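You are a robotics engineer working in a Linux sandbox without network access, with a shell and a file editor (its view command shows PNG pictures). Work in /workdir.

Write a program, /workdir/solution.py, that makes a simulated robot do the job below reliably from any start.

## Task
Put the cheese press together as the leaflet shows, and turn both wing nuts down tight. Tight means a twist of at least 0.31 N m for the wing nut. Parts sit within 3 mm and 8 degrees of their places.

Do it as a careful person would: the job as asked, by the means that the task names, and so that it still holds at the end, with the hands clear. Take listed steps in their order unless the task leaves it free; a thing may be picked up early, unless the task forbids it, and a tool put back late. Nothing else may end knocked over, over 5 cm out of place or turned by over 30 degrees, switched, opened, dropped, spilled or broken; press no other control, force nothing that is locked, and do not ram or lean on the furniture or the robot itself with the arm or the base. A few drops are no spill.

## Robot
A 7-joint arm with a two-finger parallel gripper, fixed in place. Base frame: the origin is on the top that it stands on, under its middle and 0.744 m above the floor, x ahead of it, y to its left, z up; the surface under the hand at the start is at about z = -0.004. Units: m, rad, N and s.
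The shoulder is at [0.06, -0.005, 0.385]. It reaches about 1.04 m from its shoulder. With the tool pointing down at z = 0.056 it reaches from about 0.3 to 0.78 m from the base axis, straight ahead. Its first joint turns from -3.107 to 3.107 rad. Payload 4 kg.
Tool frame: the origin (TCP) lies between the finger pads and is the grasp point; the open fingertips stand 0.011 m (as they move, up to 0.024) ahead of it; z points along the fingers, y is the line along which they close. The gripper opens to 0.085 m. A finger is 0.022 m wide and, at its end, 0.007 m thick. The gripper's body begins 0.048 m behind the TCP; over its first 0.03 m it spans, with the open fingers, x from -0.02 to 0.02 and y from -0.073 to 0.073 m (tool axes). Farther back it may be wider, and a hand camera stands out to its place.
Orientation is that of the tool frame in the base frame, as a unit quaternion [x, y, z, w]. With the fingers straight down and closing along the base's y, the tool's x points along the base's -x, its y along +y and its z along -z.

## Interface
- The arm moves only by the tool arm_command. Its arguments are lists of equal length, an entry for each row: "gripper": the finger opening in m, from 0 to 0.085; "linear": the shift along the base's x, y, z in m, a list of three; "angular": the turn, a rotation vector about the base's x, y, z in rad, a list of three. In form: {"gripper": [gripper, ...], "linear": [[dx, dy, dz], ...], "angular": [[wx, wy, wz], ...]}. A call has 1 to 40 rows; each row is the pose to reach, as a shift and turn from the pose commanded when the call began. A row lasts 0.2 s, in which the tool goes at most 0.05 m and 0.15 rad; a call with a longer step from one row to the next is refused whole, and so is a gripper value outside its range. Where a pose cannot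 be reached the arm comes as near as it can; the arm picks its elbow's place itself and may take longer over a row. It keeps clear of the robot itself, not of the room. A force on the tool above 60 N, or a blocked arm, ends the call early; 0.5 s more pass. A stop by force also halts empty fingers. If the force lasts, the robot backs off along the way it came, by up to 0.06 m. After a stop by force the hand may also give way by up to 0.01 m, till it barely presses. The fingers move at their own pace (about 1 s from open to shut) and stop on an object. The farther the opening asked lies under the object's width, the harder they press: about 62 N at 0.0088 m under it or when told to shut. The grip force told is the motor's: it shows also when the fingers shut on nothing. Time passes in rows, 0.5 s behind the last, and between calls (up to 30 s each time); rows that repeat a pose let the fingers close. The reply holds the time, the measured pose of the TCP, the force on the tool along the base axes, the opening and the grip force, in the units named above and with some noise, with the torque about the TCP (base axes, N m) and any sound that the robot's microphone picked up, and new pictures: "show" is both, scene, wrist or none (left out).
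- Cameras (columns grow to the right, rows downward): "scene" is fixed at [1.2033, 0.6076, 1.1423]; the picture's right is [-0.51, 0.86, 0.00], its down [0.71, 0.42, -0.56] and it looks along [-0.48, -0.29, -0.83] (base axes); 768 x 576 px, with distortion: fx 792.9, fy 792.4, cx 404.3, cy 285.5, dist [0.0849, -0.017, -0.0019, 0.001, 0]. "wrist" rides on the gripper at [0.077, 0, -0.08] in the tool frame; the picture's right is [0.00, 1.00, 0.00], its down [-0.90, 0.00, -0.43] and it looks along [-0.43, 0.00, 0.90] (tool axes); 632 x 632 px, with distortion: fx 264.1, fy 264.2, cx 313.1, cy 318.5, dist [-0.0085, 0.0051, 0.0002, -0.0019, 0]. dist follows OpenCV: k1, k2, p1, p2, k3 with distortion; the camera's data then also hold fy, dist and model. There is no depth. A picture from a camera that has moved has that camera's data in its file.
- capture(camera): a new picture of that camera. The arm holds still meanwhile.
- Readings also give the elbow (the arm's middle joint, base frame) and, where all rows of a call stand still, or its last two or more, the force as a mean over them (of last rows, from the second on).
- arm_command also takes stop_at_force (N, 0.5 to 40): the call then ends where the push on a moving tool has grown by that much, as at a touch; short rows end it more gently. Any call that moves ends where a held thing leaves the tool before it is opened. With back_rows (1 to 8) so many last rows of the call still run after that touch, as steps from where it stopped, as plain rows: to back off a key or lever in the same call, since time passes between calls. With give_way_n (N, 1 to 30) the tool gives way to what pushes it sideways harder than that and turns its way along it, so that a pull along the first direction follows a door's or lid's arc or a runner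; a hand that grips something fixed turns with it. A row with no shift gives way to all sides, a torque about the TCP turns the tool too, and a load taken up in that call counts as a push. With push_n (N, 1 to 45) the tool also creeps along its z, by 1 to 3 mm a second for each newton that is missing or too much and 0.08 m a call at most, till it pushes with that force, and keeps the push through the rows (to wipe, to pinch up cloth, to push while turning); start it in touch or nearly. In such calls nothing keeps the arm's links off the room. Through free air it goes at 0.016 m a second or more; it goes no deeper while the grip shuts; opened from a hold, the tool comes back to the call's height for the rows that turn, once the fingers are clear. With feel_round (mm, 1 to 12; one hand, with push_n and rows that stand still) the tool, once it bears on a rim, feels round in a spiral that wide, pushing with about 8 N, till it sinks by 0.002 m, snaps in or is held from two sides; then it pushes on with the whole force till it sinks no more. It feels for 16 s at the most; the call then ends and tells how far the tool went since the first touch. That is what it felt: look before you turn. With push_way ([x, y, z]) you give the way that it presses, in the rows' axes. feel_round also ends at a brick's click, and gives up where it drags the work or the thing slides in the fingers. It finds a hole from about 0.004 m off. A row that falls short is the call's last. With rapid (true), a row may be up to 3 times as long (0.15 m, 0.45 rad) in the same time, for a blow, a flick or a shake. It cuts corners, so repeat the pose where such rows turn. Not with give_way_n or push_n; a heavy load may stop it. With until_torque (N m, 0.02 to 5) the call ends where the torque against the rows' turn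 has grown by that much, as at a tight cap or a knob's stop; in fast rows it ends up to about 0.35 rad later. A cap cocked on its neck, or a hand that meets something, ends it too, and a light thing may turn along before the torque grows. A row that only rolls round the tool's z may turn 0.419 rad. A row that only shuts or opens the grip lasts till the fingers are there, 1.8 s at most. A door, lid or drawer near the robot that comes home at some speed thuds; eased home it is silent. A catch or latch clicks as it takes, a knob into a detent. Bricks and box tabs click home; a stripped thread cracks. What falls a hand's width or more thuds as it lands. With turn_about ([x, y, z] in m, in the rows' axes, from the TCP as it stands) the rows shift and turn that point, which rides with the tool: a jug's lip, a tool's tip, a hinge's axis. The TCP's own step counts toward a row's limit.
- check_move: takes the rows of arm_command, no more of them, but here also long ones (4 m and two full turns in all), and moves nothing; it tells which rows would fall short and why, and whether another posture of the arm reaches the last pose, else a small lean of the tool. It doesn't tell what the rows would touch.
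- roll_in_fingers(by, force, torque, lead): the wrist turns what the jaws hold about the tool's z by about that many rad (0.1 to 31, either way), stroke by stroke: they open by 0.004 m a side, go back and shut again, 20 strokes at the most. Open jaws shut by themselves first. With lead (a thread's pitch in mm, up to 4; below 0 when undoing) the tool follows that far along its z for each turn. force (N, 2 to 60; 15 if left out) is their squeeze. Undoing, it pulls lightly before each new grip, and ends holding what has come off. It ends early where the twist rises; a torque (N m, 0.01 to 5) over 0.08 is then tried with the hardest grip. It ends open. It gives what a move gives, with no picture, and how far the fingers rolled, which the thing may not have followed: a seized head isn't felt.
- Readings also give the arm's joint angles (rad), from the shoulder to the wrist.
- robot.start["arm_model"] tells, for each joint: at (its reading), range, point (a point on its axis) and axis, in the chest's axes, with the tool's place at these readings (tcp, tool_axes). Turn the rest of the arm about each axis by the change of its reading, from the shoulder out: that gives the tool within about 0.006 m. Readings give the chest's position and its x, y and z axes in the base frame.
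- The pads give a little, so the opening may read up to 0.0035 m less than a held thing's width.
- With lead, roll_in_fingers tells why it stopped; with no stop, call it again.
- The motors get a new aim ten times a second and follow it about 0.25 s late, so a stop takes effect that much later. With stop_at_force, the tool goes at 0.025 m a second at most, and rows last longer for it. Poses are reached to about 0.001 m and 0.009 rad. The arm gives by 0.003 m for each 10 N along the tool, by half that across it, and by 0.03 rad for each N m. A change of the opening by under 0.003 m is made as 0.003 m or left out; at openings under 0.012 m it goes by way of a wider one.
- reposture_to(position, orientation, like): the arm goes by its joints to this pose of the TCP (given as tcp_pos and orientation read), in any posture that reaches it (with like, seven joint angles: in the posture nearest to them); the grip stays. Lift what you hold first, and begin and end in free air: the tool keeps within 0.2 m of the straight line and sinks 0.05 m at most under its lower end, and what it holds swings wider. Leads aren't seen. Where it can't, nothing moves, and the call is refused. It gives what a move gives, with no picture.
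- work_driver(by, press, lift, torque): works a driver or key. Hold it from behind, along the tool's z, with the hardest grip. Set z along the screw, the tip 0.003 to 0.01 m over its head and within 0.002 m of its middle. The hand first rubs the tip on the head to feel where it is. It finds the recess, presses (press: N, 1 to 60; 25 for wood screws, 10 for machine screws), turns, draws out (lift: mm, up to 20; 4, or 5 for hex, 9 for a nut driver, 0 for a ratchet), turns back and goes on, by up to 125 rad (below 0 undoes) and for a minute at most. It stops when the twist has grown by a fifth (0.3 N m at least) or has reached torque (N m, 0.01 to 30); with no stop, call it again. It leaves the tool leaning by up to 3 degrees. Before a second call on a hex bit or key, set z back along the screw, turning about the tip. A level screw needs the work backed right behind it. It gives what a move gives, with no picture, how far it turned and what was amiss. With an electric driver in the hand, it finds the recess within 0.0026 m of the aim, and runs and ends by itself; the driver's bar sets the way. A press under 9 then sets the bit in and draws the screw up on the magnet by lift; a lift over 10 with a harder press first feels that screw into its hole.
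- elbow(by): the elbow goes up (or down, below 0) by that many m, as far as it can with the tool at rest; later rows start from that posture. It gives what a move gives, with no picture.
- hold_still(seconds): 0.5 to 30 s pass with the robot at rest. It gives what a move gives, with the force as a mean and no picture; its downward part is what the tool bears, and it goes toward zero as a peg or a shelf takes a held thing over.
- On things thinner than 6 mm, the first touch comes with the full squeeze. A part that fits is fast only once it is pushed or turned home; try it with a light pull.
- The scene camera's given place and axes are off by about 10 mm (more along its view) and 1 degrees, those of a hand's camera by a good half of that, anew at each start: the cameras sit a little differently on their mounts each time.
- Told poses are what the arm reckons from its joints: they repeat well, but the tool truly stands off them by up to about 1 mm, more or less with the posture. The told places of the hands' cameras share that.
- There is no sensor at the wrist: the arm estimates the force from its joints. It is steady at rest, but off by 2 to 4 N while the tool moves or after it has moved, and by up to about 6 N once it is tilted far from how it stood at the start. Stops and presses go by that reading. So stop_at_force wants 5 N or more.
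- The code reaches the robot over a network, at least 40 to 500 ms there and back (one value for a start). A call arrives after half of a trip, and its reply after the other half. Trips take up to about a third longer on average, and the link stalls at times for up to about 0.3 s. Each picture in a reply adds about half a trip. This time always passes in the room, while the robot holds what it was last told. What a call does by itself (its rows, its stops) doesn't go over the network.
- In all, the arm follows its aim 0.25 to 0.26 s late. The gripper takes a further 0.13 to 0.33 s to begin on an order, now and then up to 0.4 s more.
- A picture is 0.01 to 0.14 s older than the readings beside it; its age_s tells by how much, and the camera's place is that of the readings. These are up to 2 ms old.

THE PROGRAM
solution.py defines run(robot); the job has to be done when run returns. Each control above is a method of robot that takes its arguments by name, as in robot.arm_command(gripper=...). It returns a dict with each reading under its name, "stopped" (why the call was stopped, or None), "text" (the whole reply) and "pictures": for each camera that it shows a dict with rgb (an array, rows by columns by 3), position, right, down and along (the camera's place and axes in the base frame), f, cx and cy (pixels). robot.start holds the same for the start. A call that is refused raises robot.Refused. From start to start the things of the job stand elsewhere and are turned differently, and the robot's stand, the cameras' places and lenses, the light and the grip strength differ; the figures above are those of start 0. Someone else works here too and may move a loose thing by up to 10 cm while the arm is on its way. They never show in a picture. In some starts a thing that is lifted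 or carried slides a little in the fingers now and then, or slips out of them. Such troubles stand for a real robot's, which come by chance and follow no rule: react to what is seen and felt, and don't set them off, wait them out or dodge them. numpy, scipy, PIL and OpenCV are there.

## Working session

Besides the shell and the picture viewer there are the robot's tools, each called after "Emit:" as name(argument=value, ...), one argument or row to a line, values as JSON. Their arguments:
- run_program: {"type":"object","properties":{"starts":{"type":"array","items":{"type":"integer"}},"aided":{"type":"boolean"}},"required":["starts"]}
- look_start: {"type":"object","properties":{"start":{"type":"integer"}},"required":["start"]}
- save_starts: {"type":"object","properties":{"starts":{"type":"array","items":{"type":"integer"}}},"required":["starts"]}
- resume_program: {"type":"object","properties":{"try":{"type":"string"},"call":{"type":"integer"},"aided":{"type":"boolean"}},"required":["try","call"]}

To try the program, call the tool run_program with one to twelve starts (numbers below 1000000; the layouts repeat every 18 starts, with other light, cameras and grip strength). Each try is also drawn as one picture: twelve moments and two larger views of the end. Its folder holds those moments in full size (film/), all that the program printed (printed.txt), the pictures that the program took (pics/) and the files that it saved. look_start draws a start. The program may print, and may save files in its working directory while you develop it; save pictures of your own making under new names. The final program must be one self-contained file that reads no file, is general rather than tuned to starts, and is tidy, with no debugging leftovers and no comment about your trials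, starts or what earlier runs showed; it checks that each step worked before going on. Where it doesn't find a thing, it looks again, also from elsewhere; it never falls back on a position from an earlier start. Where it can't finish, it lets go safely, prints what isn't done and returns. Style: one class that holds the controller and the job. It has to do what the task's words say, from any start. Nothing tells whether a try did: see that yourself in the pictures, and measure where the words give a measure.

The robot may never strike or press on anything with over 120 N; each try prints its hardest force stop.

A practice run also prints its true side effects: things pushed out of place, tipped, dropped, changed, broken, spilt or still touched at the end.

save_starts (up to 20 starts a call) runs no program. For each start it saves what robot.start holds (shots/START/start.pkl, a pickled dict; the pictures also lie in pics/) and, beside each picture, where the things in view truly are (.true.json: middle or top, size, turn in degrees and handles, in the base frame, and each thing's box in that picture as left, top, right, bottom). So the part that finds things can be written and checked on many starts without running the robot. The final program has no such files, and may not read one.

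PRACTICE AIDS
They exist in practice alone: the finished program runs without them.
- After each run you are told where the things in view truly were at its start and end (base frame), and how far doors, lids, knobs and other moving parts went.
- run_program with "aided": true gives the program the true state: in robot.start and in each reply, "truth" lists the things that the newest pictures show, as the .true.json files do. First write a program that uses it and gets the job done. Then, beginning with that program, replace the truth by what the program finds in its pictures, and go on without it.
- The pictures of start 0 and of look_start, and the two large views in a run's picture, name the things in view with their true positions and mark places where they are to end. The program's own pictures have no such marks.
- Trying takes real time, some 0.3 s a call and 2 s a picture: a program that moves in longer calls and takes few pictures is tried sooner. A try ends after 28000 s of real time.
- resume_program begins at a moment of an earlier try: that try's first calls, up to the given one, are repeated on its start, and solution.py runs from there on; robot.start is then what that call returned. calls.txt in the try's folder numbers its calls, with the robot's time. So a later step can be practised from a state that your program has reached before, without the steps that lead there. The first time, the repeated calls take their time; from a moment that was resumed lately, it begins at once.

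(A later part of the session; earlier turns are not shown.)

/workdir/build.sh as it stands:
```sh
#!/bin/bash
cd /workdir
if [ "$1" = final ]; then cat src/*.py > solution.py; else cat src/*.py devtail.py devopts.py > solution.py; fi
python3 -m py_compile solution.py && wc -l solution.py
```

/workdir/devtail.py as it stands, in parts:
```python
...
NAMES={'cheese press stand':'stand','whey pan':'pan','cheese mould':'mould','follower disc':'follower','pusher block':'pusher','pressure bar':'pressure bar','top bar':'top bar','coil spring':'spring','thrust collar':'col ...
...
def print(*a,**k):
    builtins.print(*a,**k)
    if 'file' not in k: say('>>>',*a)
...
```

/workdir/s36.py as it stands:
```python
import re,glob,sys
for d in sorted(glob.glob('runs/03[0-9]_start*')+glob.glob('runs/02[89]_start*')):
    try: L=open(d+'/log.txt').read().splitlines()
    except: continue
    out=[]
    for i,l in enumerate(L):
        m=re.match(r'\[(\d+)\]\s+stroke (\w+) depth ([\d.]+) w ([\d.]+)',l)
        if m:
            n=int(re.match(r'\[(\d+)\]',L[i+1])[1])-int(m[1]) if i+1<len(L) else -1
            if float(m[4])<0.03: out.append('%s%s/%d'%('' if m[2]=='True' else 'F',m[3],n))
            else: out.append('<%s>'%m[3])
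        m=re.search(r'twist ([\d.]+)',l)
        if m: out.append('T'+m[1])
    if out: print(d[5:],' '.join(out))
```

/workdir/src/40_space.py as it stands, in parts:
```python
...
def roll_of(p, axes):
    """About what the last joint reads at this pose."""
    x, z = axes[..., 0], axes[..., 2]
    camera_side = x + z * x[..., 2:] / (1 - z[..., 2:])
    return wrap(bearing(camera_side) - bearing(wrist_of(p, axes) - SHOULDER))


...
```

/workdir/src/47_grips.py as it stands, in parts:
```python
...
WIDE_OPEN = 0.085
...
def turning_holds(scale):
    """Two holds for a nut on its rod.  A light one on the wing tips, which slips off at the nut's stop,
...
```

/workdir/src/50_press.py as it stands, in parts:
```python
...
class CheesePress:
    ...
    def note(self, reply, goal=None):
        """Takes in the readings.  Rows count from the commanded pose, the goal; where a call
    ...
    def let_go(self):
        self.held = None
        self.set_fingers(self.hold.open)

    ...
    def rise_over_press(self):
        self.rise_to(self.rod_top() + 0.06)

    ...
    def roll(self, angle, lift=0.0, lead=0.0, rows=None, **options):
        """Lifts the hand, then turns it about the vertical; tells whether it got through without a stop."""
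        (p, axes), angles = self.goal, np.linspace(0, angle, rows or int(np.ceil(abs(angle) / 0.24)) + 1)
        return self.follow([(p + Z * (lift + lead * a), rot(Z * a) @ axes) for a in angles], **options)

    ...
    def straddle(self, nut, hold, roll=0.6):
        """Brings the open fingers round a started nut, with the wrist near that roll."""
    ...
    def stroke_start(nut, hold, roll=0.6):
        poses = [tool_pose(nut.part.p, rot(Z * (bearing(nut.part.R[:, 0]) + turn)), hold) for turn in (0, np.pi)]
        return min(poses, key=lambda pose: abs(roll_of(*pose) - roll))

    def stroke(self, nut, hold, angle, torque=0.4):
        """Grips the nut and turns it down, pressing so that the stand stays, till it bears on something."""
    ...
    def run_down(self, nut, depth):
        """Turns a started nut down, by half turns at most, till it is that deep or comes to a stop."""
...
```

View /workdir/runs/043_start108/film.png

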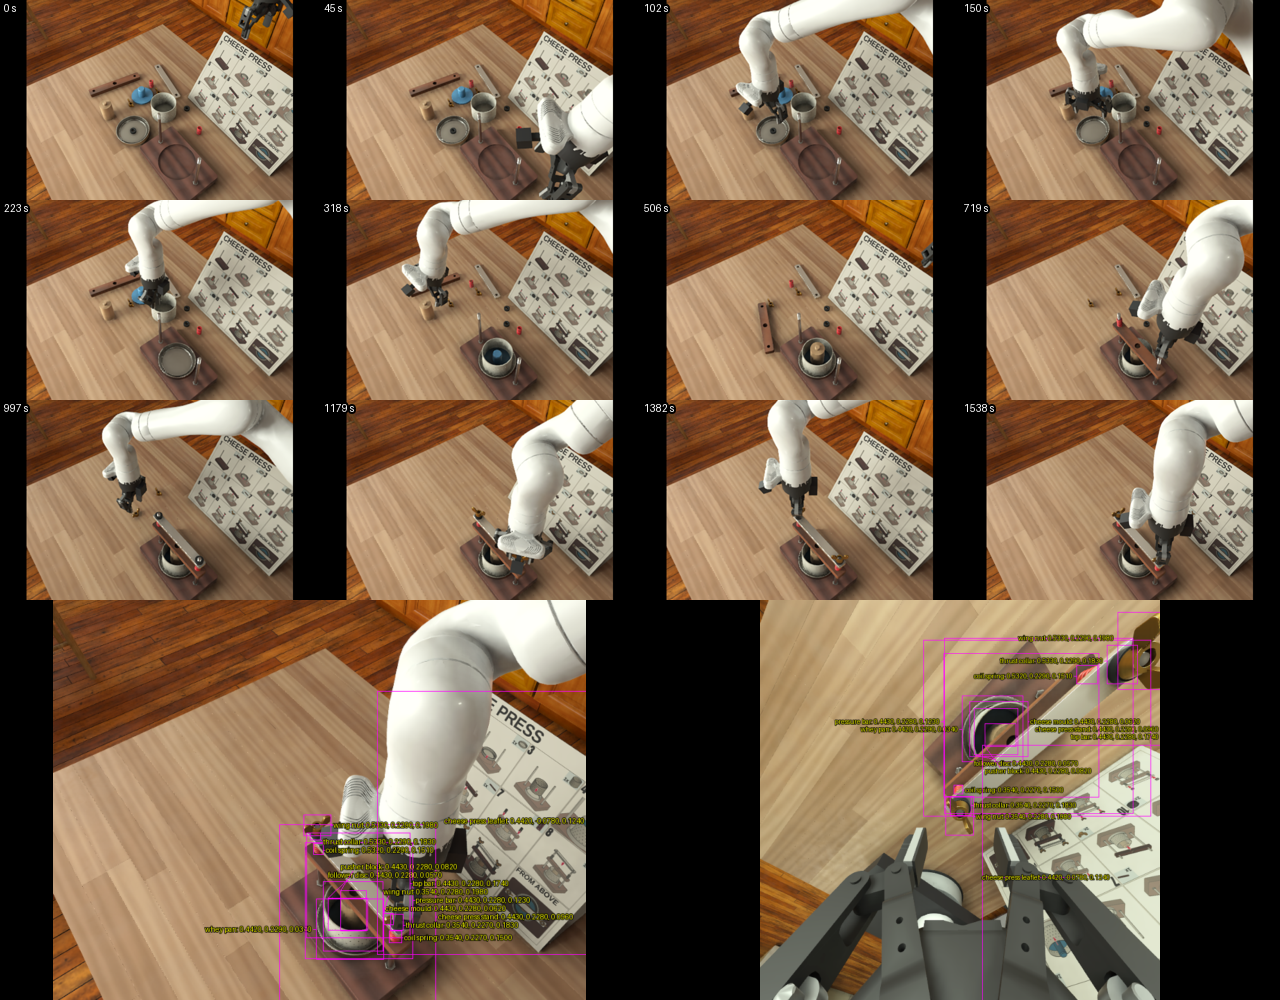

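```bash
cd /workdir && grep -c heard runs/045_start110/log.txt; grep -h "heard" runs/043_*/log.txt runs/038_*/log.txt | sed 's/.*!//' | sort | uniq -c; ls runs/043_start108 runs/043_start108/film start0 start0/pics; sed -n 60,110p src/20_shapes.py
```

```text
0
      6  {'heard': 'thud'}
runs/043_start108:
calls.txt
dev_calls.txt
film
film.png
log.txt
pics
printed.txt
solution.py
states.pkl
v0004.png
v0006.png
v0008.png
v0010.png
v0012.png
v0014.png
v0016.png
v0018.png
v0020.png
v0022.png
v0024.png
v0026.png
v0028.png
v0030.png
v0032.png
v0035.png
v0037.png
v0039.png
v0041.png
v0043.png
v0045.png
v0059.png
v0061.png
v0063.png
v0065.png
v0067.png
v0069.png
v0072.png
v0079.png
v0082.png
v0090.png
v0093.png
v0095.png
v0097.png
v0099.png
v0109.png
v0112.png
v0118.png
v0120.png
v0122.png
v0124.png
v0126.png
v0134.png
v0137.png
v0142.png
v0144.png
v0146.png
v0148.png
v0150.png
v0157.png
v0160.png
v0165.png
v0168.png
v0171.png
v0174.png
v0177.png
v0199.png
v0201.png
v0203.png
v0205.png
v0215.png
v0217.png
v0219.png
v0221.png
v0223.png
v0225.png
v0227.png
v0229.png
v0231.png
v0233.png
v0235.png
v0237.png
v0239.png
v0241.png
v0251.png
v0254.png
v0261.png
v0263.png
v0265.png
v0267.png
v0269.png
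v0276.png
v0279.png
v0285.png
v0287.png
v0289.png
v0291.png
v0293.png
v0300.png
v0303.png
v0308.png
v0310.png
v0312.png
v0314.png
v0316.png
v0325.png
v0328.png
v0333.png
v0335.png
v0337.png
v0339.png
v0341.png
v0351.png
v0354.png
v0360.png
v0362.png
v0364.png
v0366.png
v0368.png
v0377.png
v0380.png
v0385.png
v0387.png
v0389.png
v0391.png
v0393.png
v0406.png
v0408.png
v0410.png
v0412.png
v0421.png
v0424.png
v0432.png
v0434.png
v0436.png
v0438.png
v0440.png
v0449.png
v0452.png
v0460.png
v0474.png
v0507.png
v0538.png
v0569.png
v0576.png
v0610.png
v0639.png
views.pkl

runs/043_start108/film:
00_0s.png
01_45s.png
02_102s.png
03_150s.png
04_223s.png
05_318s.png
06_506s.png
07_719s.png
08_997s.png
09_1179s.png
10_1382s.png
11_1538s.png

start0:
pics

start0/pics:
000_scene.json
000_scene.png
000_wrist.json
000_wrist.png
        corners = [np.array([side * x, 0, z]) + 1.7 * face for x, z in WING]
        for a, b in zip(corners, corners[1:]):
            rim = unit(np.cross(Y, b - a)) * side
            rows.append(segment(a, b, face, rim, 2.2))
    return np.vstack(rows)


def rods():
    return np.vstack([part for x in (-ROD_SPAN, ROD_SPAN) for part in (
        ring(ROD_RADIUS - 0.45, ROD_TOP, x=x),
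        flank(ROD_RADIUS, ROD_TOP - 20, ROD_RADIUS, ROD_TOP - 1, x, 2.0),
        flank(ROD_RADIUS, 45, ROD_RADIUS, ROD_TOP - 20, x, 9.0))])


def holes(height):
    return [ring(5.4, height, x=x) for x in (-ROD_SPAN, ROD_SPAN)]


def kind(edges, radius, height, length=0.0, seat=0.0, entry=ROD_TOP, ledge=None, rests=(0, 90)):
    """radius: half the width; length: for long parts; seat: its underside's height in the press;
    entry: the height from which it is guided there; ledge: the lowest at which it can be caught;
    rests: the tilts at which it may lie about."""
    return Record(edges=np.vstack(edges), radius=radius, height=height, length=length, seat=seat,
                  entry=entry, ledge=ledge or entry, rests=np.radians(rests))


KINDS = {
    'stand': kind([slab(*PLATE, 8, 8), ring(61.5, PLATE[2]), rods()], PLATE[1] / 2, PLATE[2], PLATE[0]),
    'pan': kind([ring(60.5, 19.0), ring(58.2, 19.0), ring(50.3, 8.8), ring(60.5, 0.5, 'outside')],
                60.5, 19.3, seat=29.5, entry=33.0, rests=(0,)),
    'mould': kind([ring(47.3, 68.4), ring(45.0, 68.4), ring(47.3, 1.0, 'outside'),
                   flank(47.3, 2, 47.3, 66, spacing=5)], 47.3, 68.4, seat=33.3, entry=38.3),
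    'follower': kind([ring(43.6, 7.8), ring(43.6, 0.2, 'bottom'), ring(12.0, 50.3), ring(14.2, 47.3, 'outside'),
                      flank(14.2, 10, 14.2, 47)], 43.6, 50.3, seat=37.3, entry=101.7, rests=(0, 126.5)),
    'pusher': kind([ring(21.8, 75.3), ring(6.3, 84.5), ring(21.8, 1.0, 'outside'),
                    flank(21.8, 2, 21.8, 74, spacing=4)], 21.8, 84.5, seat=45.5, entry=87.6),
    'pressure bar': kind([slab(218, 32.3, 17.3, 4, 6), ring(8.3, 17.4), *holes(17.4)],
                         16.15, 17.3, 218, seat=120.8, ledge=129),
    'top bar': kind([slab(210, 24.6, 9.4, 4, 6), *holes(9.4)], 12.3, 9.4, 210, seat=176.3),
    'spring': kind([ring(8.7, 35.0, 'behind'), ring(8.7, 3.2, 'outside'), flank(8.6, 2, 8.6, 36, spacing=1.2)],
                   8.8, 38.2, seat=138.1),
    'nut': kind([ring(8.0, 12.0), ring(4.8, 12.0, 'top'), flank(9.4, 0, 8.0, 12), wings(),
                 ring(9.4, 0.2, 'below'), ring(4.8, 0.2, 'bottom')],
                9.5, 22.7, 44, seat=194.2, rests=(0, 96.7, 119)),
    'collar': kind([ring(11.3, 8.3), ring(5.3, 8.3), ring(11.2, 0.3, 'below'), ring(5.3, 0.3, 'bottom')],
                   11.3, 8.5, seat=185.7),
}


def make_part(name, p, axes, scale):
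    return Record(name=name, p=np.array(p, float), R=np.array(axes, float), scale=scale, score=0.0, askew=False)
```

```bash
cd /workdir && echo 'def main(job): job.assemble()' > devopts.py && ./build.sh final && head -30 solution.py && grep -n "open(\|pickle\|truth\|imwrite" solution.py; python3 -m pyflakes solution.py 2>&1 | head; cp solution.py /tmp/final_a.py; df -h /workdir | tail -1
```

```text
1822 solution.py
"""Puts the cheese press together in the leaflet's order and turns both wing nuts down tight.

The parts are found by fitting their edges to pictures from the hand camera, and are seated by touch.
The class CheesePress holds the controller and the job; the functions before it are plain geometry.
"""
import itertools
from types import SimpleNamespace as Record

import cv2
import numpy as np
from scipy.optimize import least_squares
from scipy.spatial.transform import Rotation

MM = 0.001
X, Y, Z = np.eye(3)


# ---------------------------------------------------------------------------------------------
# Small geometry helpers
# ---------------------------------------------------------------------------------------------

def norm(v):
    return np.linalg.norm(v, axis=-1)


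def unit(v):
    v = np.asarray(v, float)
    return v / np.maximum(norm(v), 1e-12)[..., None]


python3.13: No module named pyflakes
/dev/vda        252G  9.4G   72G  12% /
```

Emit:
run_program(
  starts=[116,117,118,119,120,121,122,123],
)

```text
start 116: the program ran to its end; ended at 1855 s after 745 calls; force stops 0; side effects: none; picture: runs/046_start116/film.png
truly, at the start (base frame, m): cheese press stand middle [0.382, 0.117, 0.098], turned -175.0 degrees; whey pan middle [0.577, 0.178, 0.006], turned -175.0 degrees; cheese mould middle [0.582, 0.049, 0.031], turned 6.0 degrees; follower disc middle [0.707, 0.069, 0.022], turned -175.0 degrees; pusher block middle [0.468, -0.026, 0.039], turned 8.0 degrees; pressure bar middle [0.803, 0.119, 0.006], turned 98.0 degrees; top bar middle [0.768, -0.035, 0.002], turned 11.0 degrees; coil spring middle [0.763, 0.114, 0.016], turned 95.0 degrees; thrust collar middle [0.74, 0.175, 0.001], turned 99.0 degrees; coil spring middle [0.747, 0.012, 0.016], turned -85.0 degrees; thrust collar middle [0.577, 0.178, 0.005], turned 95.0 degrees; wing nut middle [0.729, 0.241, 0.004], turned -109.0 degrees; wing nut middle [0.687, 0.164, 0.004], turned 29.0 degrees
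truly, at the end (base frame, m): cheese press stand middle [0.382, 0.116, 0.098], turned -175.0 degrees; whey pan middle [0.382, 0.116, 0.036], turned 175.0 degrees; cheese mould middle [0.382, 0.116, 0.064], turned 26.0 degrees; follower disc middle [0.382, 0.115, 0.059], turned -110.0 degrees; pusher block middle [0.382, 0.115, 0.084], turned 60.0 degrees; pressure bar middle [0.382, 0.116, 0.126], turned -175.0 degrees; top bar middle [0.382, 0.117, 0.177], turned 5.0 degrees; coil spring middle [0.473, 0.124, 0.153], turned 99.0 degrees; thrust collar middle [0.292, 0.109, 0.187], turned 87.0 degrees; coil spring middle [0.292, 0.108, 0.154], turned 10.0 degrees; thrust collar middle [0.472, 0.125, 0.186], turned 90.0 degrees; wing nut middle [0.292, 0.108, 0.203], turned 130.0 degrees; wing nut middle [0.473, 0.124, 0.202], turned -138.0 degrees; cheese press leaflet middle [0.384, -0.186, 0.125], turned -180.0 degrees
The press is put together, and both wing nuts are tight.

start 117: the program ran to its end; ended at 1631 s after 695 calls; force stops 0; side effects: none; picture: runs/046_start117/film.png
truly, at the start (base frame, m): cheese press stand middle [0.351, 0.082, 0.1], turned -139.0 degrees; whey pan middle [0.472, 0.254, 0.004], turned 132.0 degrees; cheese mould middle [0.56, 0.152, 0.03], turned 39.0 degrees; follower disc middle [0.664, 0.235, 0.02], turned 132.0 degrees; pusher block middle [0.56, 0.306, 0.038], turned -138.0 degrees; pressure bar middle [0.68, 0.35, 0.003], turned 134.0 degrees; top bar middle [0.796, 0.212, -0.001], turned 40.0 degrees; coil spring middle [0.581, 0.382, 0.014], turned -74.0 degrees; thrust collar middle [0.608, 0.341, -0.001], turned 134.0 degrees; coil spring middle [0.537, 0.367, 0.014], turned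 57.0 degrees; thrust collar middle [0.472, 0.254, 0.003], turned 132.0 degrees; wing nut middle [0.474, -0.001, 0.002], turned -134.0 degrees; wing nut middle [0.595, 0.273, 0.006], turned -136.0 degrees; cheese press leaflet middle [0.554, -0.14, 0.126], turned -138.0 degrees
truly, at the end (base frame, m): cheese press stand middle [0.351, 0.083, 0.1], turned -139.0 degrees; whey pan middle [0.351, 0.082, 0.035], turned -7.0 degrees; cheese mould middle [0.351, 0.082, 0.064], turned 34.0 degrees; follower disc middle [0.351, 0.083, 0.058], turned 113.0 degrees; pusher block middle [0.35, 0.083, 0.085], turned 143.0 degrees; pressure bar middle [0.35, 0.083, 0.129], turned -139.0 degrees; top bar middle [0.35, 0.083, 0.182], turned 41.0 degrees; coil spring middle [0.279, 0.021, 0.158], turned 178.0 degrees; thrust collar middle [0.279, 0.021, 0.192], turned 100.0 degrees; coil spring middle [0.422, 0.145, 0.157], turned 66.0 degrees; thrust collar middle [0.422, 0.145, 0.191], turned 95.0 degrees; wing nut middle [0.423, 0.144, 0.208], turned 53.0 degrees; wing nut middle [0.279, 0.021, 0.209], turned -63.0 degrees; cheese press leaflet middle [0.554, -0.14, 0.126], turned -138.0 degrees
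The press is put together, and both wing nuts are tight.

start 118: the program ran to its end; ended at 2423 s after 1081 calls; force stops 0; side effects: none; picture: runs/046_start118/film.png
truly, at the start (base frame, m): cheese press stand middle [0.397, 0.02, 0.098], turned -175.0 degrees; whey pan middle [0.591, 0.083, 0.007], turned -175.0 degrees; cheese mould middle [0.602, -0.045, 0.031], turned 4.0 degrees; follower disc middle [0.722, -0.025, 0.022], turned -175.0 degrees; pusher block middle [0.7, 0.069, 0.04], turned -94.0 degrees; pressure bar middle [0.818, 0.108, 0.006], turned -83.0 degrees; top bar middle [0.748, -0.129, 0.002], turned 2.0 degrees; coil spring middle [0.529, -0.13, 0.016], turned -27.0 degrees; thrust collar middle [0.765, 0.063, 0.002], turned 66.0 degrees; coil spring middle [0.797, -0.046, 0.016], turned -109.0 degrees; thrust collar middle [0.591, 0.083, 0.005], turned 95.0 degrees; wing nut middle [0.698, -0.087, 0.009], turned 5.0 degrees; wing nut middle [0.71, 0.146, 0.004], turned 120.0 degrees; cheese press leaflet middle [0.407, -0.28, 0.126], turned -174.0 degrees
truly, at the end (base frame, m): cheese press stand middle [0.415, 0.038, 0.098], turned 143.0 degrees; whey pan middle [0.415, 0.038, 0.036], turned 134.0 degrees; cheese mould middle [0.414, 0.037, 0.064], turned -48.0 degrees; follower disc middle [0.414, 0.038, 0.058], turned 149.0 degrees; pusher block middle [0.414, 0.039, 0.084], turned -175.0 degrees; pressure bar middle [0.415, 0.038, 0.125], turned 143.0 degrees; top bar middle [0.416, 0.038, 0.176], turned -37.0 degrees; coil spring middle [0.488, -0.016, 0.152], turned -35.0 degrees; thrust collar middle [0.343, 0.092, 0.186], turned 33.0 degrees; coil spring middle [0.344, 0.092, 0.153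], turned 109.0 degrees; thrust collar middle [0.488, -0.016, 0.185], turned 12.0 degrees; wing nut middle [0.343, 0.092, 0.201], turned -166.0 degrees; wing nut middle [0.488, -0.016, 0.2], turned -35.0 degrees; cheese press leaflet middle [0.407, -0.28, 0.126], turned -174.0 degrees
Setback: the fingers missed the top bar.
Setback: a nut doesn't come tight.
The press is put together, and both wing nuts are tight.

start 119: the program ran to its end; ended at 1595 s after 704 calls; force stops 0; side effects: none; picture: runs/046_start119/film.png
truly, at the start (base frame, m): cheese press stand middle [0.422, 0.036, 0.101], turned 178.0 degrees; whey pan middle [0.623, 0.076, 0.009], turned 178.0 degrees; cheese mould middle [0.623, -0.087, 0.034], turned 4.0 degrees; follower disc middle [0.74, -0.047, 0.025], turned 178.0 degrees; pusher block middle [0.723, 0.054, 0.042], turned -92.0 degrees; pressure bar middle [0.862, 0.013, 0.008], turned 77.0 degrees; top bar middle [0.801, -0.159, 0.005], turned -6.0 degrees; coil spring middle [0.772, 0.081, 0.019], turned -16.0 degrees; thrust collar middle [0.794, 0.039, 0.004], turned 86.0 degrees; coil spring middle [0.779, -0.112, 0.019], turned -93.0 degrees; thrust collar middle [0.623, 0.076, 0.008], turned 88.0 degrees; wing nut middle [0.461, -0.096, 0.007], turned 167.0 degrees; wing nut middle [0.732, 0.013, 0.011], turned 178.0 degrees
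truly, at the end (base frame, m): cheese press stand middle [0.423, 0.036, 0.101], turned 178.0 degrees; whey pan middle [0.422, 0.036, 0.039], turned 177.0 degrees; cheese mould middle [0.423, 0.036, 0.067], turned 32.0 degrees; follower disc middle [0.423, 0.036, 0.061], turned -123.0 degrees; pusher block middle [0.423, 0.036, 0.087], turned -63.0 degrees; pressure bar middle [0.423, 0.036, 0.129], turned -2.0 degrees; top bar middle [0.423, 0.036, 0.18], turned -2.0 degrees; thrust collar middle [0.513, 0.033, 0.189], turned 70.0 degrees; coil spring middle [0.513, 0.034, 0.156], turned -77.0 degrees; thrust collar middle [0.332, 0.038, 0.189], turned 116.0 degrees; wing nut middle [0.332, 0.039, 0.204], turned 37.0 degrees; wing nut middle [0.513, 0.034, 0.205], turned 0.0 degrees; cheese press leaflet middle [0.386, -0.261, 0.124], turned 174.0 degrees
Setback: the pusher is no longer where it was.
The press is put together, and both wing nuts are tight.

start 120: the program ran to its end; ended at 1441 s after 648 calls; force stops 0; side effects: none; picture: runs/046_start120/film.png
truly, at the start (base frame, m): cheese press stand middle [0.385, 0.086, 0.103], turned 177.0 degrees; whey pan middle [0.587, 0.121, 0.008], turned 177.0 degrees; cheese mould middle [0.573, -0.026, 0.034], turned 0.0 degrees; follower disc middle [0.701, -0.005, 0.024], turned 87.0 degrees; pusher block middle [0.686, 0.096, 0.042], turned -93.0 degrees; pressure bar middle [0.827, 0.136, 0.007], turned 91.0 degrees; top bar middle [0.747, -0.121, 0.003], turned -2.0 degrees; coil spring middle [0.749, 0.085, 0.018], turned -130.0 degrees; thrust collar middle [0.817, -0.043, 0.002], turned 17.0 degrees; coil spring middle [0.751, -0.07, 0.018], turned -89.0 degrees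; thrust collar middle [0.587, 0.121, 0.006], turned 87.0 degrees; wing nut middle [0.668, -0.063, 0.01], turned -3.0 degrees; wing nut middle [0.702, 0.148, 0.005], turned 11.0 degrees; cheese press leaflet middle [0.363, -0.217, 0.123], turned 177.0 degrees
truly, at the end (base frame, m): cheese press stand middle [0.386, 0.086, 0.103], turned 177.0 degrees; whey pan middle [0.386, 0.086, 0.038], turned 175.0 degrees; cheese mould middle [0.386, 0.086, 0.068], turned 28.0 degrees; follower disc middle [0.386, 0.086, 0.062], turned 69.0 degrees; pusher block middle [0.386, 0.086, 0.089], turned -66.0 degrees; pressure bar middle [0.386, 0.086, 0.132], turned -3.0 degrees; top bar middle [0.387, 0.087, 0.185], turned -3.0 degrees; coil spring middle [0.292, 0.092, 0.161], turned -117.0 degrees; thrust collar middle [0.48, 0.082, 0.195], turned 14.0 degrees; coil spring middle [0.48, 0.082, 0.16], turned 12.0 degrees; thrust collar middle [0.292, 0.092, 0.195], turned 70.0 degrees; wing nut middle [0.292, 0.091, 0.212], turned 55.0 degrees; wing nut middle [0.48, 0.081, 0.211], turned 165.0 degrees; cheese press leaflet middle [0.363, -0.217, 0.123], turned 177.0 degrees
The press is put together, and both wing nuts are tight.

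start 121: the program ran to its end; ended at 3137 s after 1448 calls; force stops 0; side effects: none; picture: runs/046_start121/film.png
truly, at the start (base frame, m): cheese press stand middle [0.374, 0.085, 0.102], turned -179.0 degrees; whey pan middle [0.573, 0.134, 0.008], turned -179.0 degrees; cheese mould middle [0.574, -0.003, 0.033], turned 4.0 degrees; follower disc middle [0.695, 0.016, 0.024], turned -179.0 degrees; pusher block middle [0.68, 0.167, 0.042], turned -6.0 degrees; pressure bar middle [0.813, 0.11, 0.007], turned 91.0 degrees; top bar middle [0.728, -0.112, 0.003], turned 4.0 degrees; coil spring middle [0.766, 0.049, 0.018], turned 105.0 degrees; thrust collar middle [0.416, -0.05, 0.002], turned -87.0 degrees; coil spring middle [0.758, 0.182, 0.018], turned -110.0 degrees; thrust collar middle [0.573, 0.134, 0.006], turned 91.0 degrees; wing nut middle [0.343, -0.045, 0.005], turned 91.0 degrees; wing nut middle [0.7, 0.083, 0.01], turned 177.0 degrees; cheese press leaflet middle [0.375, -0.228, 0.127], turned -179.0 degrees
truly, at the end (base frame, m): cheese press stand middle [0.376, 0.087, 0.102], turned -179.0 degrees; whey pan middle [0.375, 0.088, 0.038], turned 152.0 degrees; cheese mould middle [0.375, 0.087, 0.067], turned 33.0 degrees; follower disc middle [0.375, 0.087, 0.061], turned -130.0 degrees; pusher block middle [0.375, 0.087, 0.088], turned 74.0 degrees; pressure bar middle [0.375, 0.087, 0.131], turned 1.0 degrees; top bar middle [0.376, 0.088, 0.184], turned 0.0 degrees; coil spring middle [0.469, 0.088, 0.159], turned 125.0 degrees; thrust collar middle [0.469, 0.089, 0.193], turned -32.0 degrees; coil spring middle [0.282, 0.087, 0.16], turned 12.0 degrees; thrust collar middle [0.282, 0.087, 0.194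], turned 58.0 degrees; wing nut middle [0.47, 0.088, 0.209], turned 24.0 degrees; wing nut middle [0.282, 0.086, 0.21], turned 100.0 degrees; cheese press leaflet middle [0.375, -0.228, 0.127], turned -179.0 degrees
Setback: the pan slipped out of the fingers.
Setback: the collar slipped out of the fingers.
Setback: there is no way to take the collar.
Setback: a nut doesn't come tight.
Setback: a nut doesn't come tight.
Setback: a nut doesn't come tight.
The press is put together, and both wing nuts are tight.

start 122: the program ran to its end; ended at 1507 s after 691 calls; force stops 0; side effects: none; picture: runs/046_start122/film.png
truly, at the start (base frame, m): cheese press stand middle [0.395, 0.078, 0.094], turned -178.0 degrees; whey pan middle [0.594, 0.129, 0.003], turned -178.0 degrees; cheese mould middle [0.593, -0.003, 0.028], turned -3.0 degrees; follower disc middle [0.71, -0.005, 0.019], turned 172.0 degrees; pusher block middle [0.694, 0.112, 0.036], turned -88.0 degrees; pressure bar middle [0.816, 0.068, 0.002], turned 94.0 degrees; top bar middle [0.765, -0.092, -0.002], turned -2.0 degrees; coil spring middle [0.776, 0.054, 0.012], turned 92.0 degrees; thrust collar middle [0.756, 0.099, -0.002], turned 92.0 degrees; coil spring middle [0.745, 0.142, 0.012], turned -39.0 degrees; thrust collar middle [0.594, 0.129, 0.002], turned 92.0 degrees; wing nut middle [0.441, -0.071, 0.001], turned -92.0 degrees; wing nut middle [0.705, 0.072, 0.005], turned -178.0 degrees; cheese press leaflet middle [0.391, -0.225, 0.117], turned -176.0 degrees
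truly, at the end (base frame, m): cheese press stand middle [0.395, 0.078, 0.094], turned -178.0 degrees; whey pan middle [0.394, 0.079, 0.032], turned -177.0 degrees; cheese mould middle [0.394, 0.08, 0.06], turned 29.0 degrees; follower disc middle [0.394, 0.079, 0.055], turned -142.0 degrees; pusher block middle [0.394, 0.079, 0.08], turned -57.0 degrees; pressure bar middle [0.394, 0.079, 0.122], turned -179.0 degrees; top bar middle [0.395, 0.079, 0.173], turned 2.0 degrees; coil spring middle [0.305, 0.076, 0.149], turned 65.0 degrees; thrust collar middle [0.305, 0.076, 0.182], turned 64.0 degrees; coil spring middle [0.485, 0.081, 0.149], turned 52.0 degrees; thrust collar middle [0.485, 0.082, 0.181], turned 145.0 degrees; wing nut middle [0.485, 0.081, 0.197], turned 77.0 degrees; wing nut middle [0.305, 0.076, 0.197], turned 57.0 degrees; cheese press leaflet middle [0.391, -0.225, 0.117], turned -176.0 degrees
The press is put together, and both wing nuts are tight.

start 123: the program ran to its end; ended at 5276 s after 3050 calls; force stops 0; side effects: none; picture: runs/046_start123/film.png
truly, at the start (base frame, m): cheese press stand middle [0.39, 0.065, 0.097], turned -179.0 degrees; whey pan middle [0.591, 0.097, 0.008], turned -180.0 degrees; cheese mould middle [0.596, -0.041, 0.032], turned 2.0 degrees; follower disc middle [0.711, -0.003, 0.024], turned -179.0 degrees; pusher block middle [0.689, 0.097, 0.04], turned -179.0 degrees; pressure bar middle [0.828, 0.096, 0.007], turned -85.0 degrees; top bar middle [0.72, -0.123, 0.004], turned -3.0 degrees; coil spring middle [0.738, 0.165, 0.018], turned 43.0 degrees; thrust collar middle [0.682, 0.15, 0.003], turned -65.0 degrees; coil spring middle [0.779, -0.004, 0.018],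 turned -101.0 degrees; thrust collar middle [0.591, 0.097, 0.007], turned 90.0 degrees; wing nut middle [0.763, 0.088, 0.006], turned 168.0 degrees; wing nut middle [0.7, 0.057, 0.01], turned -179.0 degrees
truly, at the end (base frame, m): cheese press stand middle [0.394, 0.083, 0.097], turned 165.0 degrees; whey pan middle [0.393, 0.083, 0.037], turned 151.0 degrees; cheese mould middle [0.392, 0.083, 0.064], turned 6.0 degrees; follower disc middle [0.391, 0.083, 0.059], turned -142.0 degrees; pusher block middle [0.392, 0.083, 0.084], turned -140.0 degrees; pressure bar middle [0.393, 0.082, 0.124], turned 165.0 degrees; top bar middle [0.395, 0.083, 0.174], turned -16.0 degrees; coil spring middle [0.478, 0.059, 0.149], turned 29.0 degrees; thrust collar middle [0.309, 0.107, 0.184], turned 4.0 degrees; coil spring middle [0.309, 0.106, 0.152], turned 154.0 degrees; thrust collar middle [0.479, 0.059, 0.181], turned 172.0 degrees; wing nut middle [0.309, 0.106, 0.199], turned -109.0 degrees; wing nut middle [0.478, 0.06, 0.196], turned -131.0 degrees; cheese press leaflet middle [0.392, -0.232, 0.123], turned 174.0 degrees
Setback: the mould is no longer where it was.
Setback: a nut doesn't come tight.
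Setback: a nut doesn't come tight.
Setback: a nut doesn't come tight.
Setback: a nut doesn't come tight.
Setback: a nut doesn't come tight.
Setback: a nut doesn't come tight.
Setback: a nut doesn't come tight.
Setback: a nut doesn't come tight.
Not done: turning the wing nuts down tight.
```

```bash
cd /workdir; cmp solution.py /tmp/final_a.py; for s in 118 121 123; do echo == $s; ls runs/046_start$s runs/046_start$s/pics | tr '\n' ' ' | cut -c1-300; echo; ls runs/046_start$s/pics | wc -l; grep -v arm_command runs/046_start$s/calls.txt | awk '$1>430' | awk '{printf "%s:%s%s ", $1, int($2), substr($4,1,1)}' | cut -c1-2500; echo; done
```

```text
== 118
runs/046_start118: calls.txt film film.png pics printed.txt solution.py  runs/046_start118/pics: 000_scene.json 000_scene.png 000_wrist.json 000_wrist.png 006_wrist.json 006_wrist.png 008_wrist.json 008_wrist.png 013_wrist.json 013_wrist.png 015_wrist.json 015_wrist.png 018_wrist.json 018_wrist.png 

324
432:1120c 434:1125c 436:1129c 438:1142c 445:1155c 449:1160c 457:1175c 460:1184c 462:1188c 464:1193c 466:1210c 475:1232c 478:1236c 486:1252c 501:1286c 534:1420c 577:1600c 620:1657c 631:1695c 667:1745c 704:1795c 768:1874r 770:1878c 772:1882c 775:1886c 777:1890c 779:1893c 782:1897c 784:1901c 786:1912c 792:1934c 800:1966c 806:1987c 827:2035c 832:2048c 843:2085c 889:2146c 900:2189c 935:2235c 981:2292c 1039:2366c 

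== 121
runs/046_start121: calls.txt film film.png pics printed.txt solution.py  runs/046_start121/pics: 000_scene.json 000_scene.png 000_wrist.json 000_wrist.png 006_wrist.json 006_wrist.png 008_wrist.json 008_wrist.png 011_wrist.json 011_wrist.png 013_wrist.json 013_wrist.png 015_wrist.json 015_wrist.png 

462
431:1002c 433:1026c 442:1041c 446:1045c 453:1055c 455:1061c 457:1065c 459:1070c 461:1090c 477:1121c 479:1125c 481:1129c 483:1145e 485:1147c 500:1178c 502:1182c 504:1186c 506:1208c 514:1227c 517:1230c 525:1244c 527:1250c 529:1254c 531:1258c 533:1270c 541:1285c 546:1290c 554:1303c 568:1332c 589:1403c 640:1616c 650:1638c 661:1677c 695:1723c 732:1763c 739:1779c 749:1804c 764:1857c 801:1900c 841:1949r 844:1953c 846:1956c 848:1959c 850:1962c 852:1965c 854:1967c 856:1970c 858:1983c 864:2003c 872:2029c 878:2050c 899:2097c 912:2137c 915:2145c 925:2170c 932:2193c 963:2230c 978:2283c 1015:2326c 1055:2382r 1057:2385c 1059:2388c 1061:2391c 1063:2394c 1065:2397c 1067:2399c 1069:2402c 1071:2414c 1077:2435c 1085:2461c 1091:2485c 1111:2529c 1124:2570c 1127:2578c 1164:2619c 1204:2667r 1206:2670c 1208:2673c 1210:2676c 1212:2679c 1214:2681c 1217:2685c 1219:2687c 1221:2699c 1227:2719c 1235:2746c 1241:2766c 1261:2811c 1274:2858c 1281:2879c 1317:2921c 1328:2957c 1338:2983c 1349:3018c 1383:3058c 1419:3102c 

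== 123
runs/046_start123: calls.txt film film.png pics printed.txt solution.py  runs/046_start123/pics: 000_scene.json 000_scene.png 000_wrist.json 000_wrist.png 006_wrist.json 006_wrist.png 008_wrist.json 008_wrist.png 011_wrist.json 011_wrist.png 013_wrist.json 013_wrist.png 015_wrist.json 015_wrist.png 

596
431:970c 442:994e 449:1022r 451:1026c 453:1030c 456:1035c 458:1046c 470:1064c 473:1067c 481:1080c 495:1109c 528:1237c 575:1421c 612:1468c 622:1489c 629:1502c 659:1539c 670:1571c 707:1614c 747:1664r 749:1667c 751:1670c 753:1673c 755:1676c 758:1679c 760:1682c 762:1685c 764:1696c 770:1715c 778:1741c 784:1764c 804:1810c 813:1834c 824:1873c 834:1899c 845:1931c 874:1968c 885:2000c 922:2041c 962:2089r 964:2093c 966:2096c 969:2100c 971:2103c 973:2105c 975:2108c 977:2110c 979:2123c 985:2144c 993:2170c 999:2191c 1019:2238c 1028:2262c 1035:2281c 1045:2303c 1056:2332c 1086:2372c 1093:2389c 1130:2429c 1170:2477r 1172:2480c 1174:2483c 1176:2486c 1178:2488c 1181:2492c 1183:2495c 1185:2497c 1187:2509c 1193:2530c 1201:2554c 1207:2575c 1228:2623c 1237:2648c 1240:2655c 1250:2677c 1265:2723c 1295:2757c 1302:2772c 1339:2820c 1379:2865r 1381:2869c 1383:2872c 1385:2875c 1387:2877c 1389:2880c 1391:2883c 1393:2885c 1395:2898c 1401:2917c 1409:2943c 1415:2963c 1435:3008c 1444:3039c 1447:3046c 1457:3069c 1468:3104c 1497:3142c 1504:3159c 1541:3199c 1578:3236c 1615:3274c 1652:3312c 1689:3349c 1730:3390c 1770:3434r 1772:3437c 1774:3440c 1776:3443c 1778:3446c 1780:3448c 1782:3451c 1784:3453c 1786:3467c 1792:3495c 1800:3524c 1806:3545c 1828:3587c 1842:3631c 1845:3638c 1855:3663c 1862:3682c 1872:3703c 1879:3721c 1924:3767c 1931:3780c 1968:3820c 2005:3858c 2042:3895c 2079:3933c 2116:3971c 2153:4009c 2193:4053r 2195:4057c 2197:4060c 2199:4063c 2201:4065c 2203:4068c 2205:4070c 2208:4074c 2210:4088c 2216:4116c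 2224:4143c 2230:4167c 2250:4207c 2263:4245c 2266:4252c 2303:4299c 2313:4320c 2324:4354c 2368:4400c 2375:4413c 2412:4455c 2449:4493c 2486:4530c 2523:4568c 2560:4606c 2597:4643c 2637:4687r 2639:4690c 2641:4693c 2643:4696c 2646:4699c 2648:4702c 2650:4705c 2652:4707c 2654:4720c 2660:4742c 2668:4774c 2674:4795c 2695:4836c 2709:4873c 2712:4881c 2722:4906c 2733:4942c 2783:4993c 2790:5006c 2827:5046c 2864:5084c 2901:5121c 2938:5159c 2975:5197c 3012:5235c 
```

View /workdir/runs/046_start123/film.png

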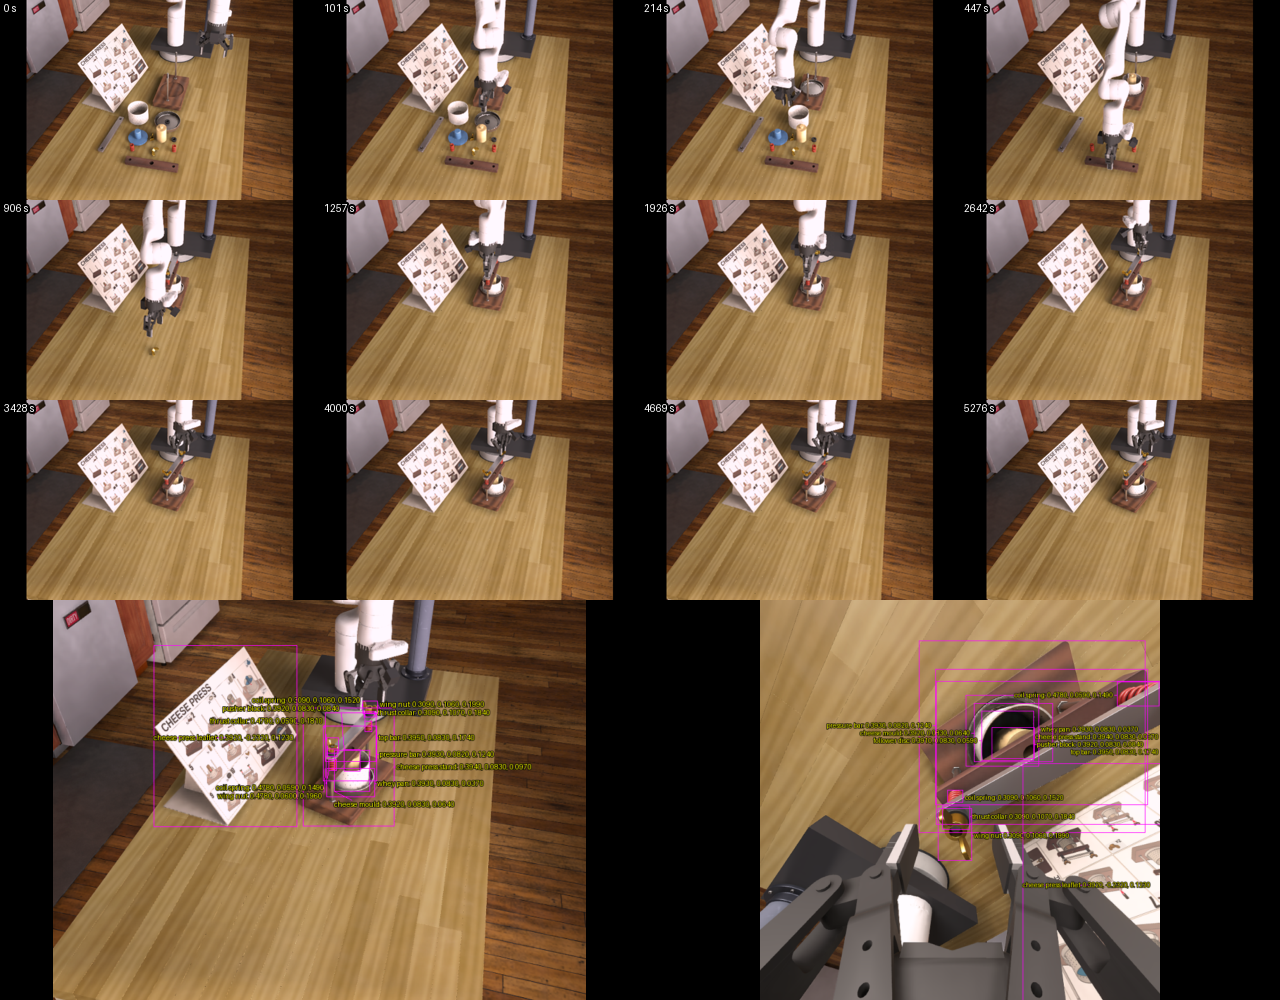

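```bash
cd /workdir && sed -i "s#glob.glob('runs/03\[0-9\]_start\*')#glob.glob('runs/0[3-9][0-9]_start*')#" s36.py && python3 s36.py | cut -c1-260; grep -n "ROD_TOP\b.*=\|^ROD\|^PLATE" src/20_shapes.py | head -4; cat s34.py
```

```text
028_start0 <3.07> <7.85> 7.87/6 T0.69 <7.42> 7.44/8 T0.70 7.89/8 T0.87
028_start12 <8.38> 8.44/9 T0.58 <8.07> 8.12/9 T0.65 8.46/8 T0.74
028_start2 <9.34> 9.35/20 T0.89 <7.56> 7.60/8 T0.70 9.36/10 T0.57
028_start6 <10.51> 10.52/8 T0.85
028_start7 <9.92> 9.95/8 T0.76 <8.63> 8.66/8 T0.70 9.98/7 T0.77
030_start13 <9.97> 10.04/8 T0.62 <9.07> 9.14/6 T0.60 10.08/8 T0.72
030_start14 <8.45> 8.47/10 T0.98 <8.01> 8.04/9 T0.89 8.49/9 T0.72
030_start15 <9.62> 9.66/11 T0.64 <8.95> 8.98/18 T0.78 <9.88> 9.89/11 T0.70 <9.01> 9.07/9 T0.70 9.91/6 T0.58
030_start28 <8.38> 8.43/15 T0.79 <8.26> 8.28/12 T0.71 8.43/11 T0.64
030_start6 <8.74> 8.77/6 T0.73 <8.78> 8.81/6 T0.76 <8.59> 8.61/17 T0.62 8.81/17 T0.75
030_start8 <7.66> <9.47> 9.50/15 T0.74 <7.67> 7.68/25 <7.70> 7.70/25 <7.71> 7.71/25 <7.72> 7.72/25 <7.74> 7.76/25 <7.77> <9.53> 9.56/11 T0.63 <7.78> 7.80/25 <7.81> 7.82/22 T0.47 9.57/20 T0.80
030_start9 <10.59> 10.64/7 T0.81 <9.82> 9.86/8 T0.66 10.66/7 T0.58
035_start38 <7.81> 7.83/19 T0.48 <7.88> 7.90/24 T0.61 7.84/18 T0.58
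035_start39 <8.38> 8.39/27 T0.56 <8.61> 8.62/24 T0.49 8.39/18 T0.56
035_start40 <5.81> <8.65> 8.69/18 T0.58 <5.82> 5.85/38 5.87/38 5.89/54 5.92/78 5.93/58 T0.46 F8.88/4 <9.28> 9.31/18 T0.61 5.94/45 5.94/82 5.96/55 T0.56
035_start48 <5.44> F5.63/4 <7.39> 7.47/38 F7.66/4 <7.78> 7.81/26 T0.82 <8.61> 8.63/19 T0.50 7.83/19 T0.69
035_start52 <5.51> 5.59/38 5.60/38 5.62/46 5.63/66 5.65/47 5.66/91 T0.48 <8.06> 8.09/25 8.11/23 T0.63 5.68/78 T0.45
036_start40 <7.87> 7.91/23 T0.57 <8.00> 8.05/19 T0.51 7.92/24 T0.62
037_start40 <5.80> <8.65> 8.69/18 T0.55 <5.82> 5.84/31 5.86/28 F5.38/4 F4.90/6 F8.22/4 F7.74/11 <8.56> 8.66/23 T0.62 <7.96> 7.99/18 T0.45 8.68/23 T0.56
038_start100 <3.42> F3.61/5 F5.80/4 <6.04> F6.23/4 <8.20> 8.29/19 T0.52 <7.84> 7.88/21 7.89/21 7.90/24 T0.49 8.31/18 T0.52 7.91/18 T0.45
038_start101 <8.02> F8.21/4 <9.55> 9.69/32 T0.85 <8.00> 8.02/18 T0.50 9.70/38 9.71/21 T0.58 8.03/26 T0.51
038_start102 <7.64> 7.65/18 T0.54 <8.10> 8.11/18 T0.47 7.65/23 T0.46 8.11/18 T0.50
038_start104 <9.90> 9.93/23 T0.48 <7.84> 7.85/28 T0.48 9.93/26 9.94/32 9.95/19 T0.55 7.85/20 T0.59
038_start105 <9.29> 9.29/34 T0.62 <8.40> 8.41/28 T0.69 9.30/32 T0.50 8.41/27 8.42/29 T0.75
038_start106 <7.79> 7.81/23 T0.59 <7.72> 7.75/18 T0.49 7.82/23 T0.46 7.76/24 T0.55
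038_start107 <6.43> F6.62/4 <6.90> 7.07/19 T0.55 <7.86> 7.91/18 T0.56 7.09/24 T0.68 7.93/23 T0.75
043_start108 <7.04> 7.08/19 T0.54 <7.94> 7.97/23 T0.58 7.10/18 T0.49 7.99/23 T0.62
043_start109 <9.32> 9.34/27 T0.67 <8.09> 8.11/20 T0.89 9.35/25 T0.64 8.13/20 T0.61
043_start110 <7.84> F8.03/4 <8.29> 8.35/18 T0.53 <7.71> 7.73/20 T0.46 8.37/21 T0.71 7.75/24 T0.57
043_start111 <8.10> 8.13/21 T0.86 <8.03> 8.07/23 T0.72 8.15/26 T0.46 8.09/22 T0.82
043_start112 <7.56> 7.60/19 T0.54 <7.85> 7.89/23 T0.85 7.62/24 T0.68 7.91/23 T0.58
043_start113 <9.44> 9.45/41 T0.52 <7.72> 7.72/47 7.72/30 T0.52 9.45/32 T0.74 7.72/29 T0.74
043_start114 <9.46> 9.53/19 T0.57 <8.31> 8.34/23 T0.58 9.55/19 T0.74 8.36/19 T0.58
043_start115 <9.38> 9.42/23 T0.65 <8.43> 8.46/23 T0.81 9.44/19 T0.71 8.48/19 T0.58
9:ROD_SPAN = 89.8
10:ROD_TOP = 200.4
11:ROD_RADIUS = 4.5
12:PLATE = (237.0, 142.0, 33.0)
import pickle,sys,numpy as np
from dev import NAMES
W=pickle.load(open(f'runs/{sys.argv[1]}/views.pkl','rb'))
order=['stand','pan','mould','follower','pusher','pressure bar','spring','top bar','collar','nut']
last=None
for w in W:
    if w['who'] in('straddle','insert','main'):
        st=[o for o in w['truth'] if NAMES[o['name']]=='stand'][0]; c=np.array(st['centre'])
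        T=[o for o in w['truth'] if NAMES[o['name']] in order and np.linalg.norm((o['centre']-c)[:2])<0.1]
        s=' '.join('%s %d..%d%s|'%(NAMES[o['name']][:3],*[round(z*1000) for z in o['foot_top_z']],' t%d'%o['tilt'] if o['tilt'] else '') for o in sorted(T,key=lambda o:(order.index(NAMES[o['name']]),o['centre'][0])))
        if s!=last: print(w['n'],s)
        last=s
```

```bash
cd /workdir && cat > devnuts.py <<'E'
def truth(job,tag):
    r=job.robot.capture(camera='wrist'); T=r['truth']
    r=job.robot.capture(camera='scene'); T=T+[o for o in r['truth'] if not any(o['centre']==q['centre'] for q in T)]
    order=['stand','pusher','pressure bar','spring','top bar','collar','nut']
    def loc(o): return (np.array(o['centre'])-job.stand.p)@job.stand.R*1000
    T=sorted([o for o in T if NAMES[o['name']] in order],key=lambda o:(order.index(NAMES[o['name']]),loc(o)[0]))
    def one(o):
        n=NAMES[o['name']]; s=n[:3]+' %.1f'%(1000*(sum(o['foot_top_z'])+o['centre'][2])/3)
        if n in('nut','stand'): s+=' y%d'%o['yaw']
        if n in('top bar','pressure bar'): s+=' (%.1f %.1f)'%tuple(loc(o)[:2])
        return s+(' t%d'%o['tilt'] if o['tilt'] else '')
    print(tag,'|'.join(map(one,T)))
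def undo(job,nut,strokes):
    hold,_=turning_holds(job.stand.scale)
    job.straddle(nut,hold,-0.6)
    for _ in range(strokes):
        p,axes=job.stroke_start(nut,hold,-0.6)
        job.roll(roll_of(p,axes)-roll_of(*job.goal),lift=p[2]-job.goal[0][2])
        job.stroke(nut,hold,roll_of(p,axes)-np.pi/2); job.let_go()
    truth(job,'undone %d depth %.2f'%(nut.side,nut.depth*1000))
def down(job,nut,depth=0.02):
    job.run_down(nut,depth); truth(job,'down %d depth %.2f %s'%(nut.side,nut.depth*1000,nut.bears))
E
cat devnuts.py > devopts.py; cat >> devopts.py <<'E'
RESUME=('043_start110',610)
def main(job):
    job.note(job.robot.start); job.opening=WIDE_OPEN
    a,b=job.nuts[-1],job.nuts[1]
    truth(job,'start')
    undo(job,a,5)
    down(job,b)
    undo(job,b,5)
    down(job,b)
    undo(job,b,5)
    down(job,a)
    down(job,b)
    job.rise_over_press()
E
./build.sh
```

```text
1962 solution.py
```

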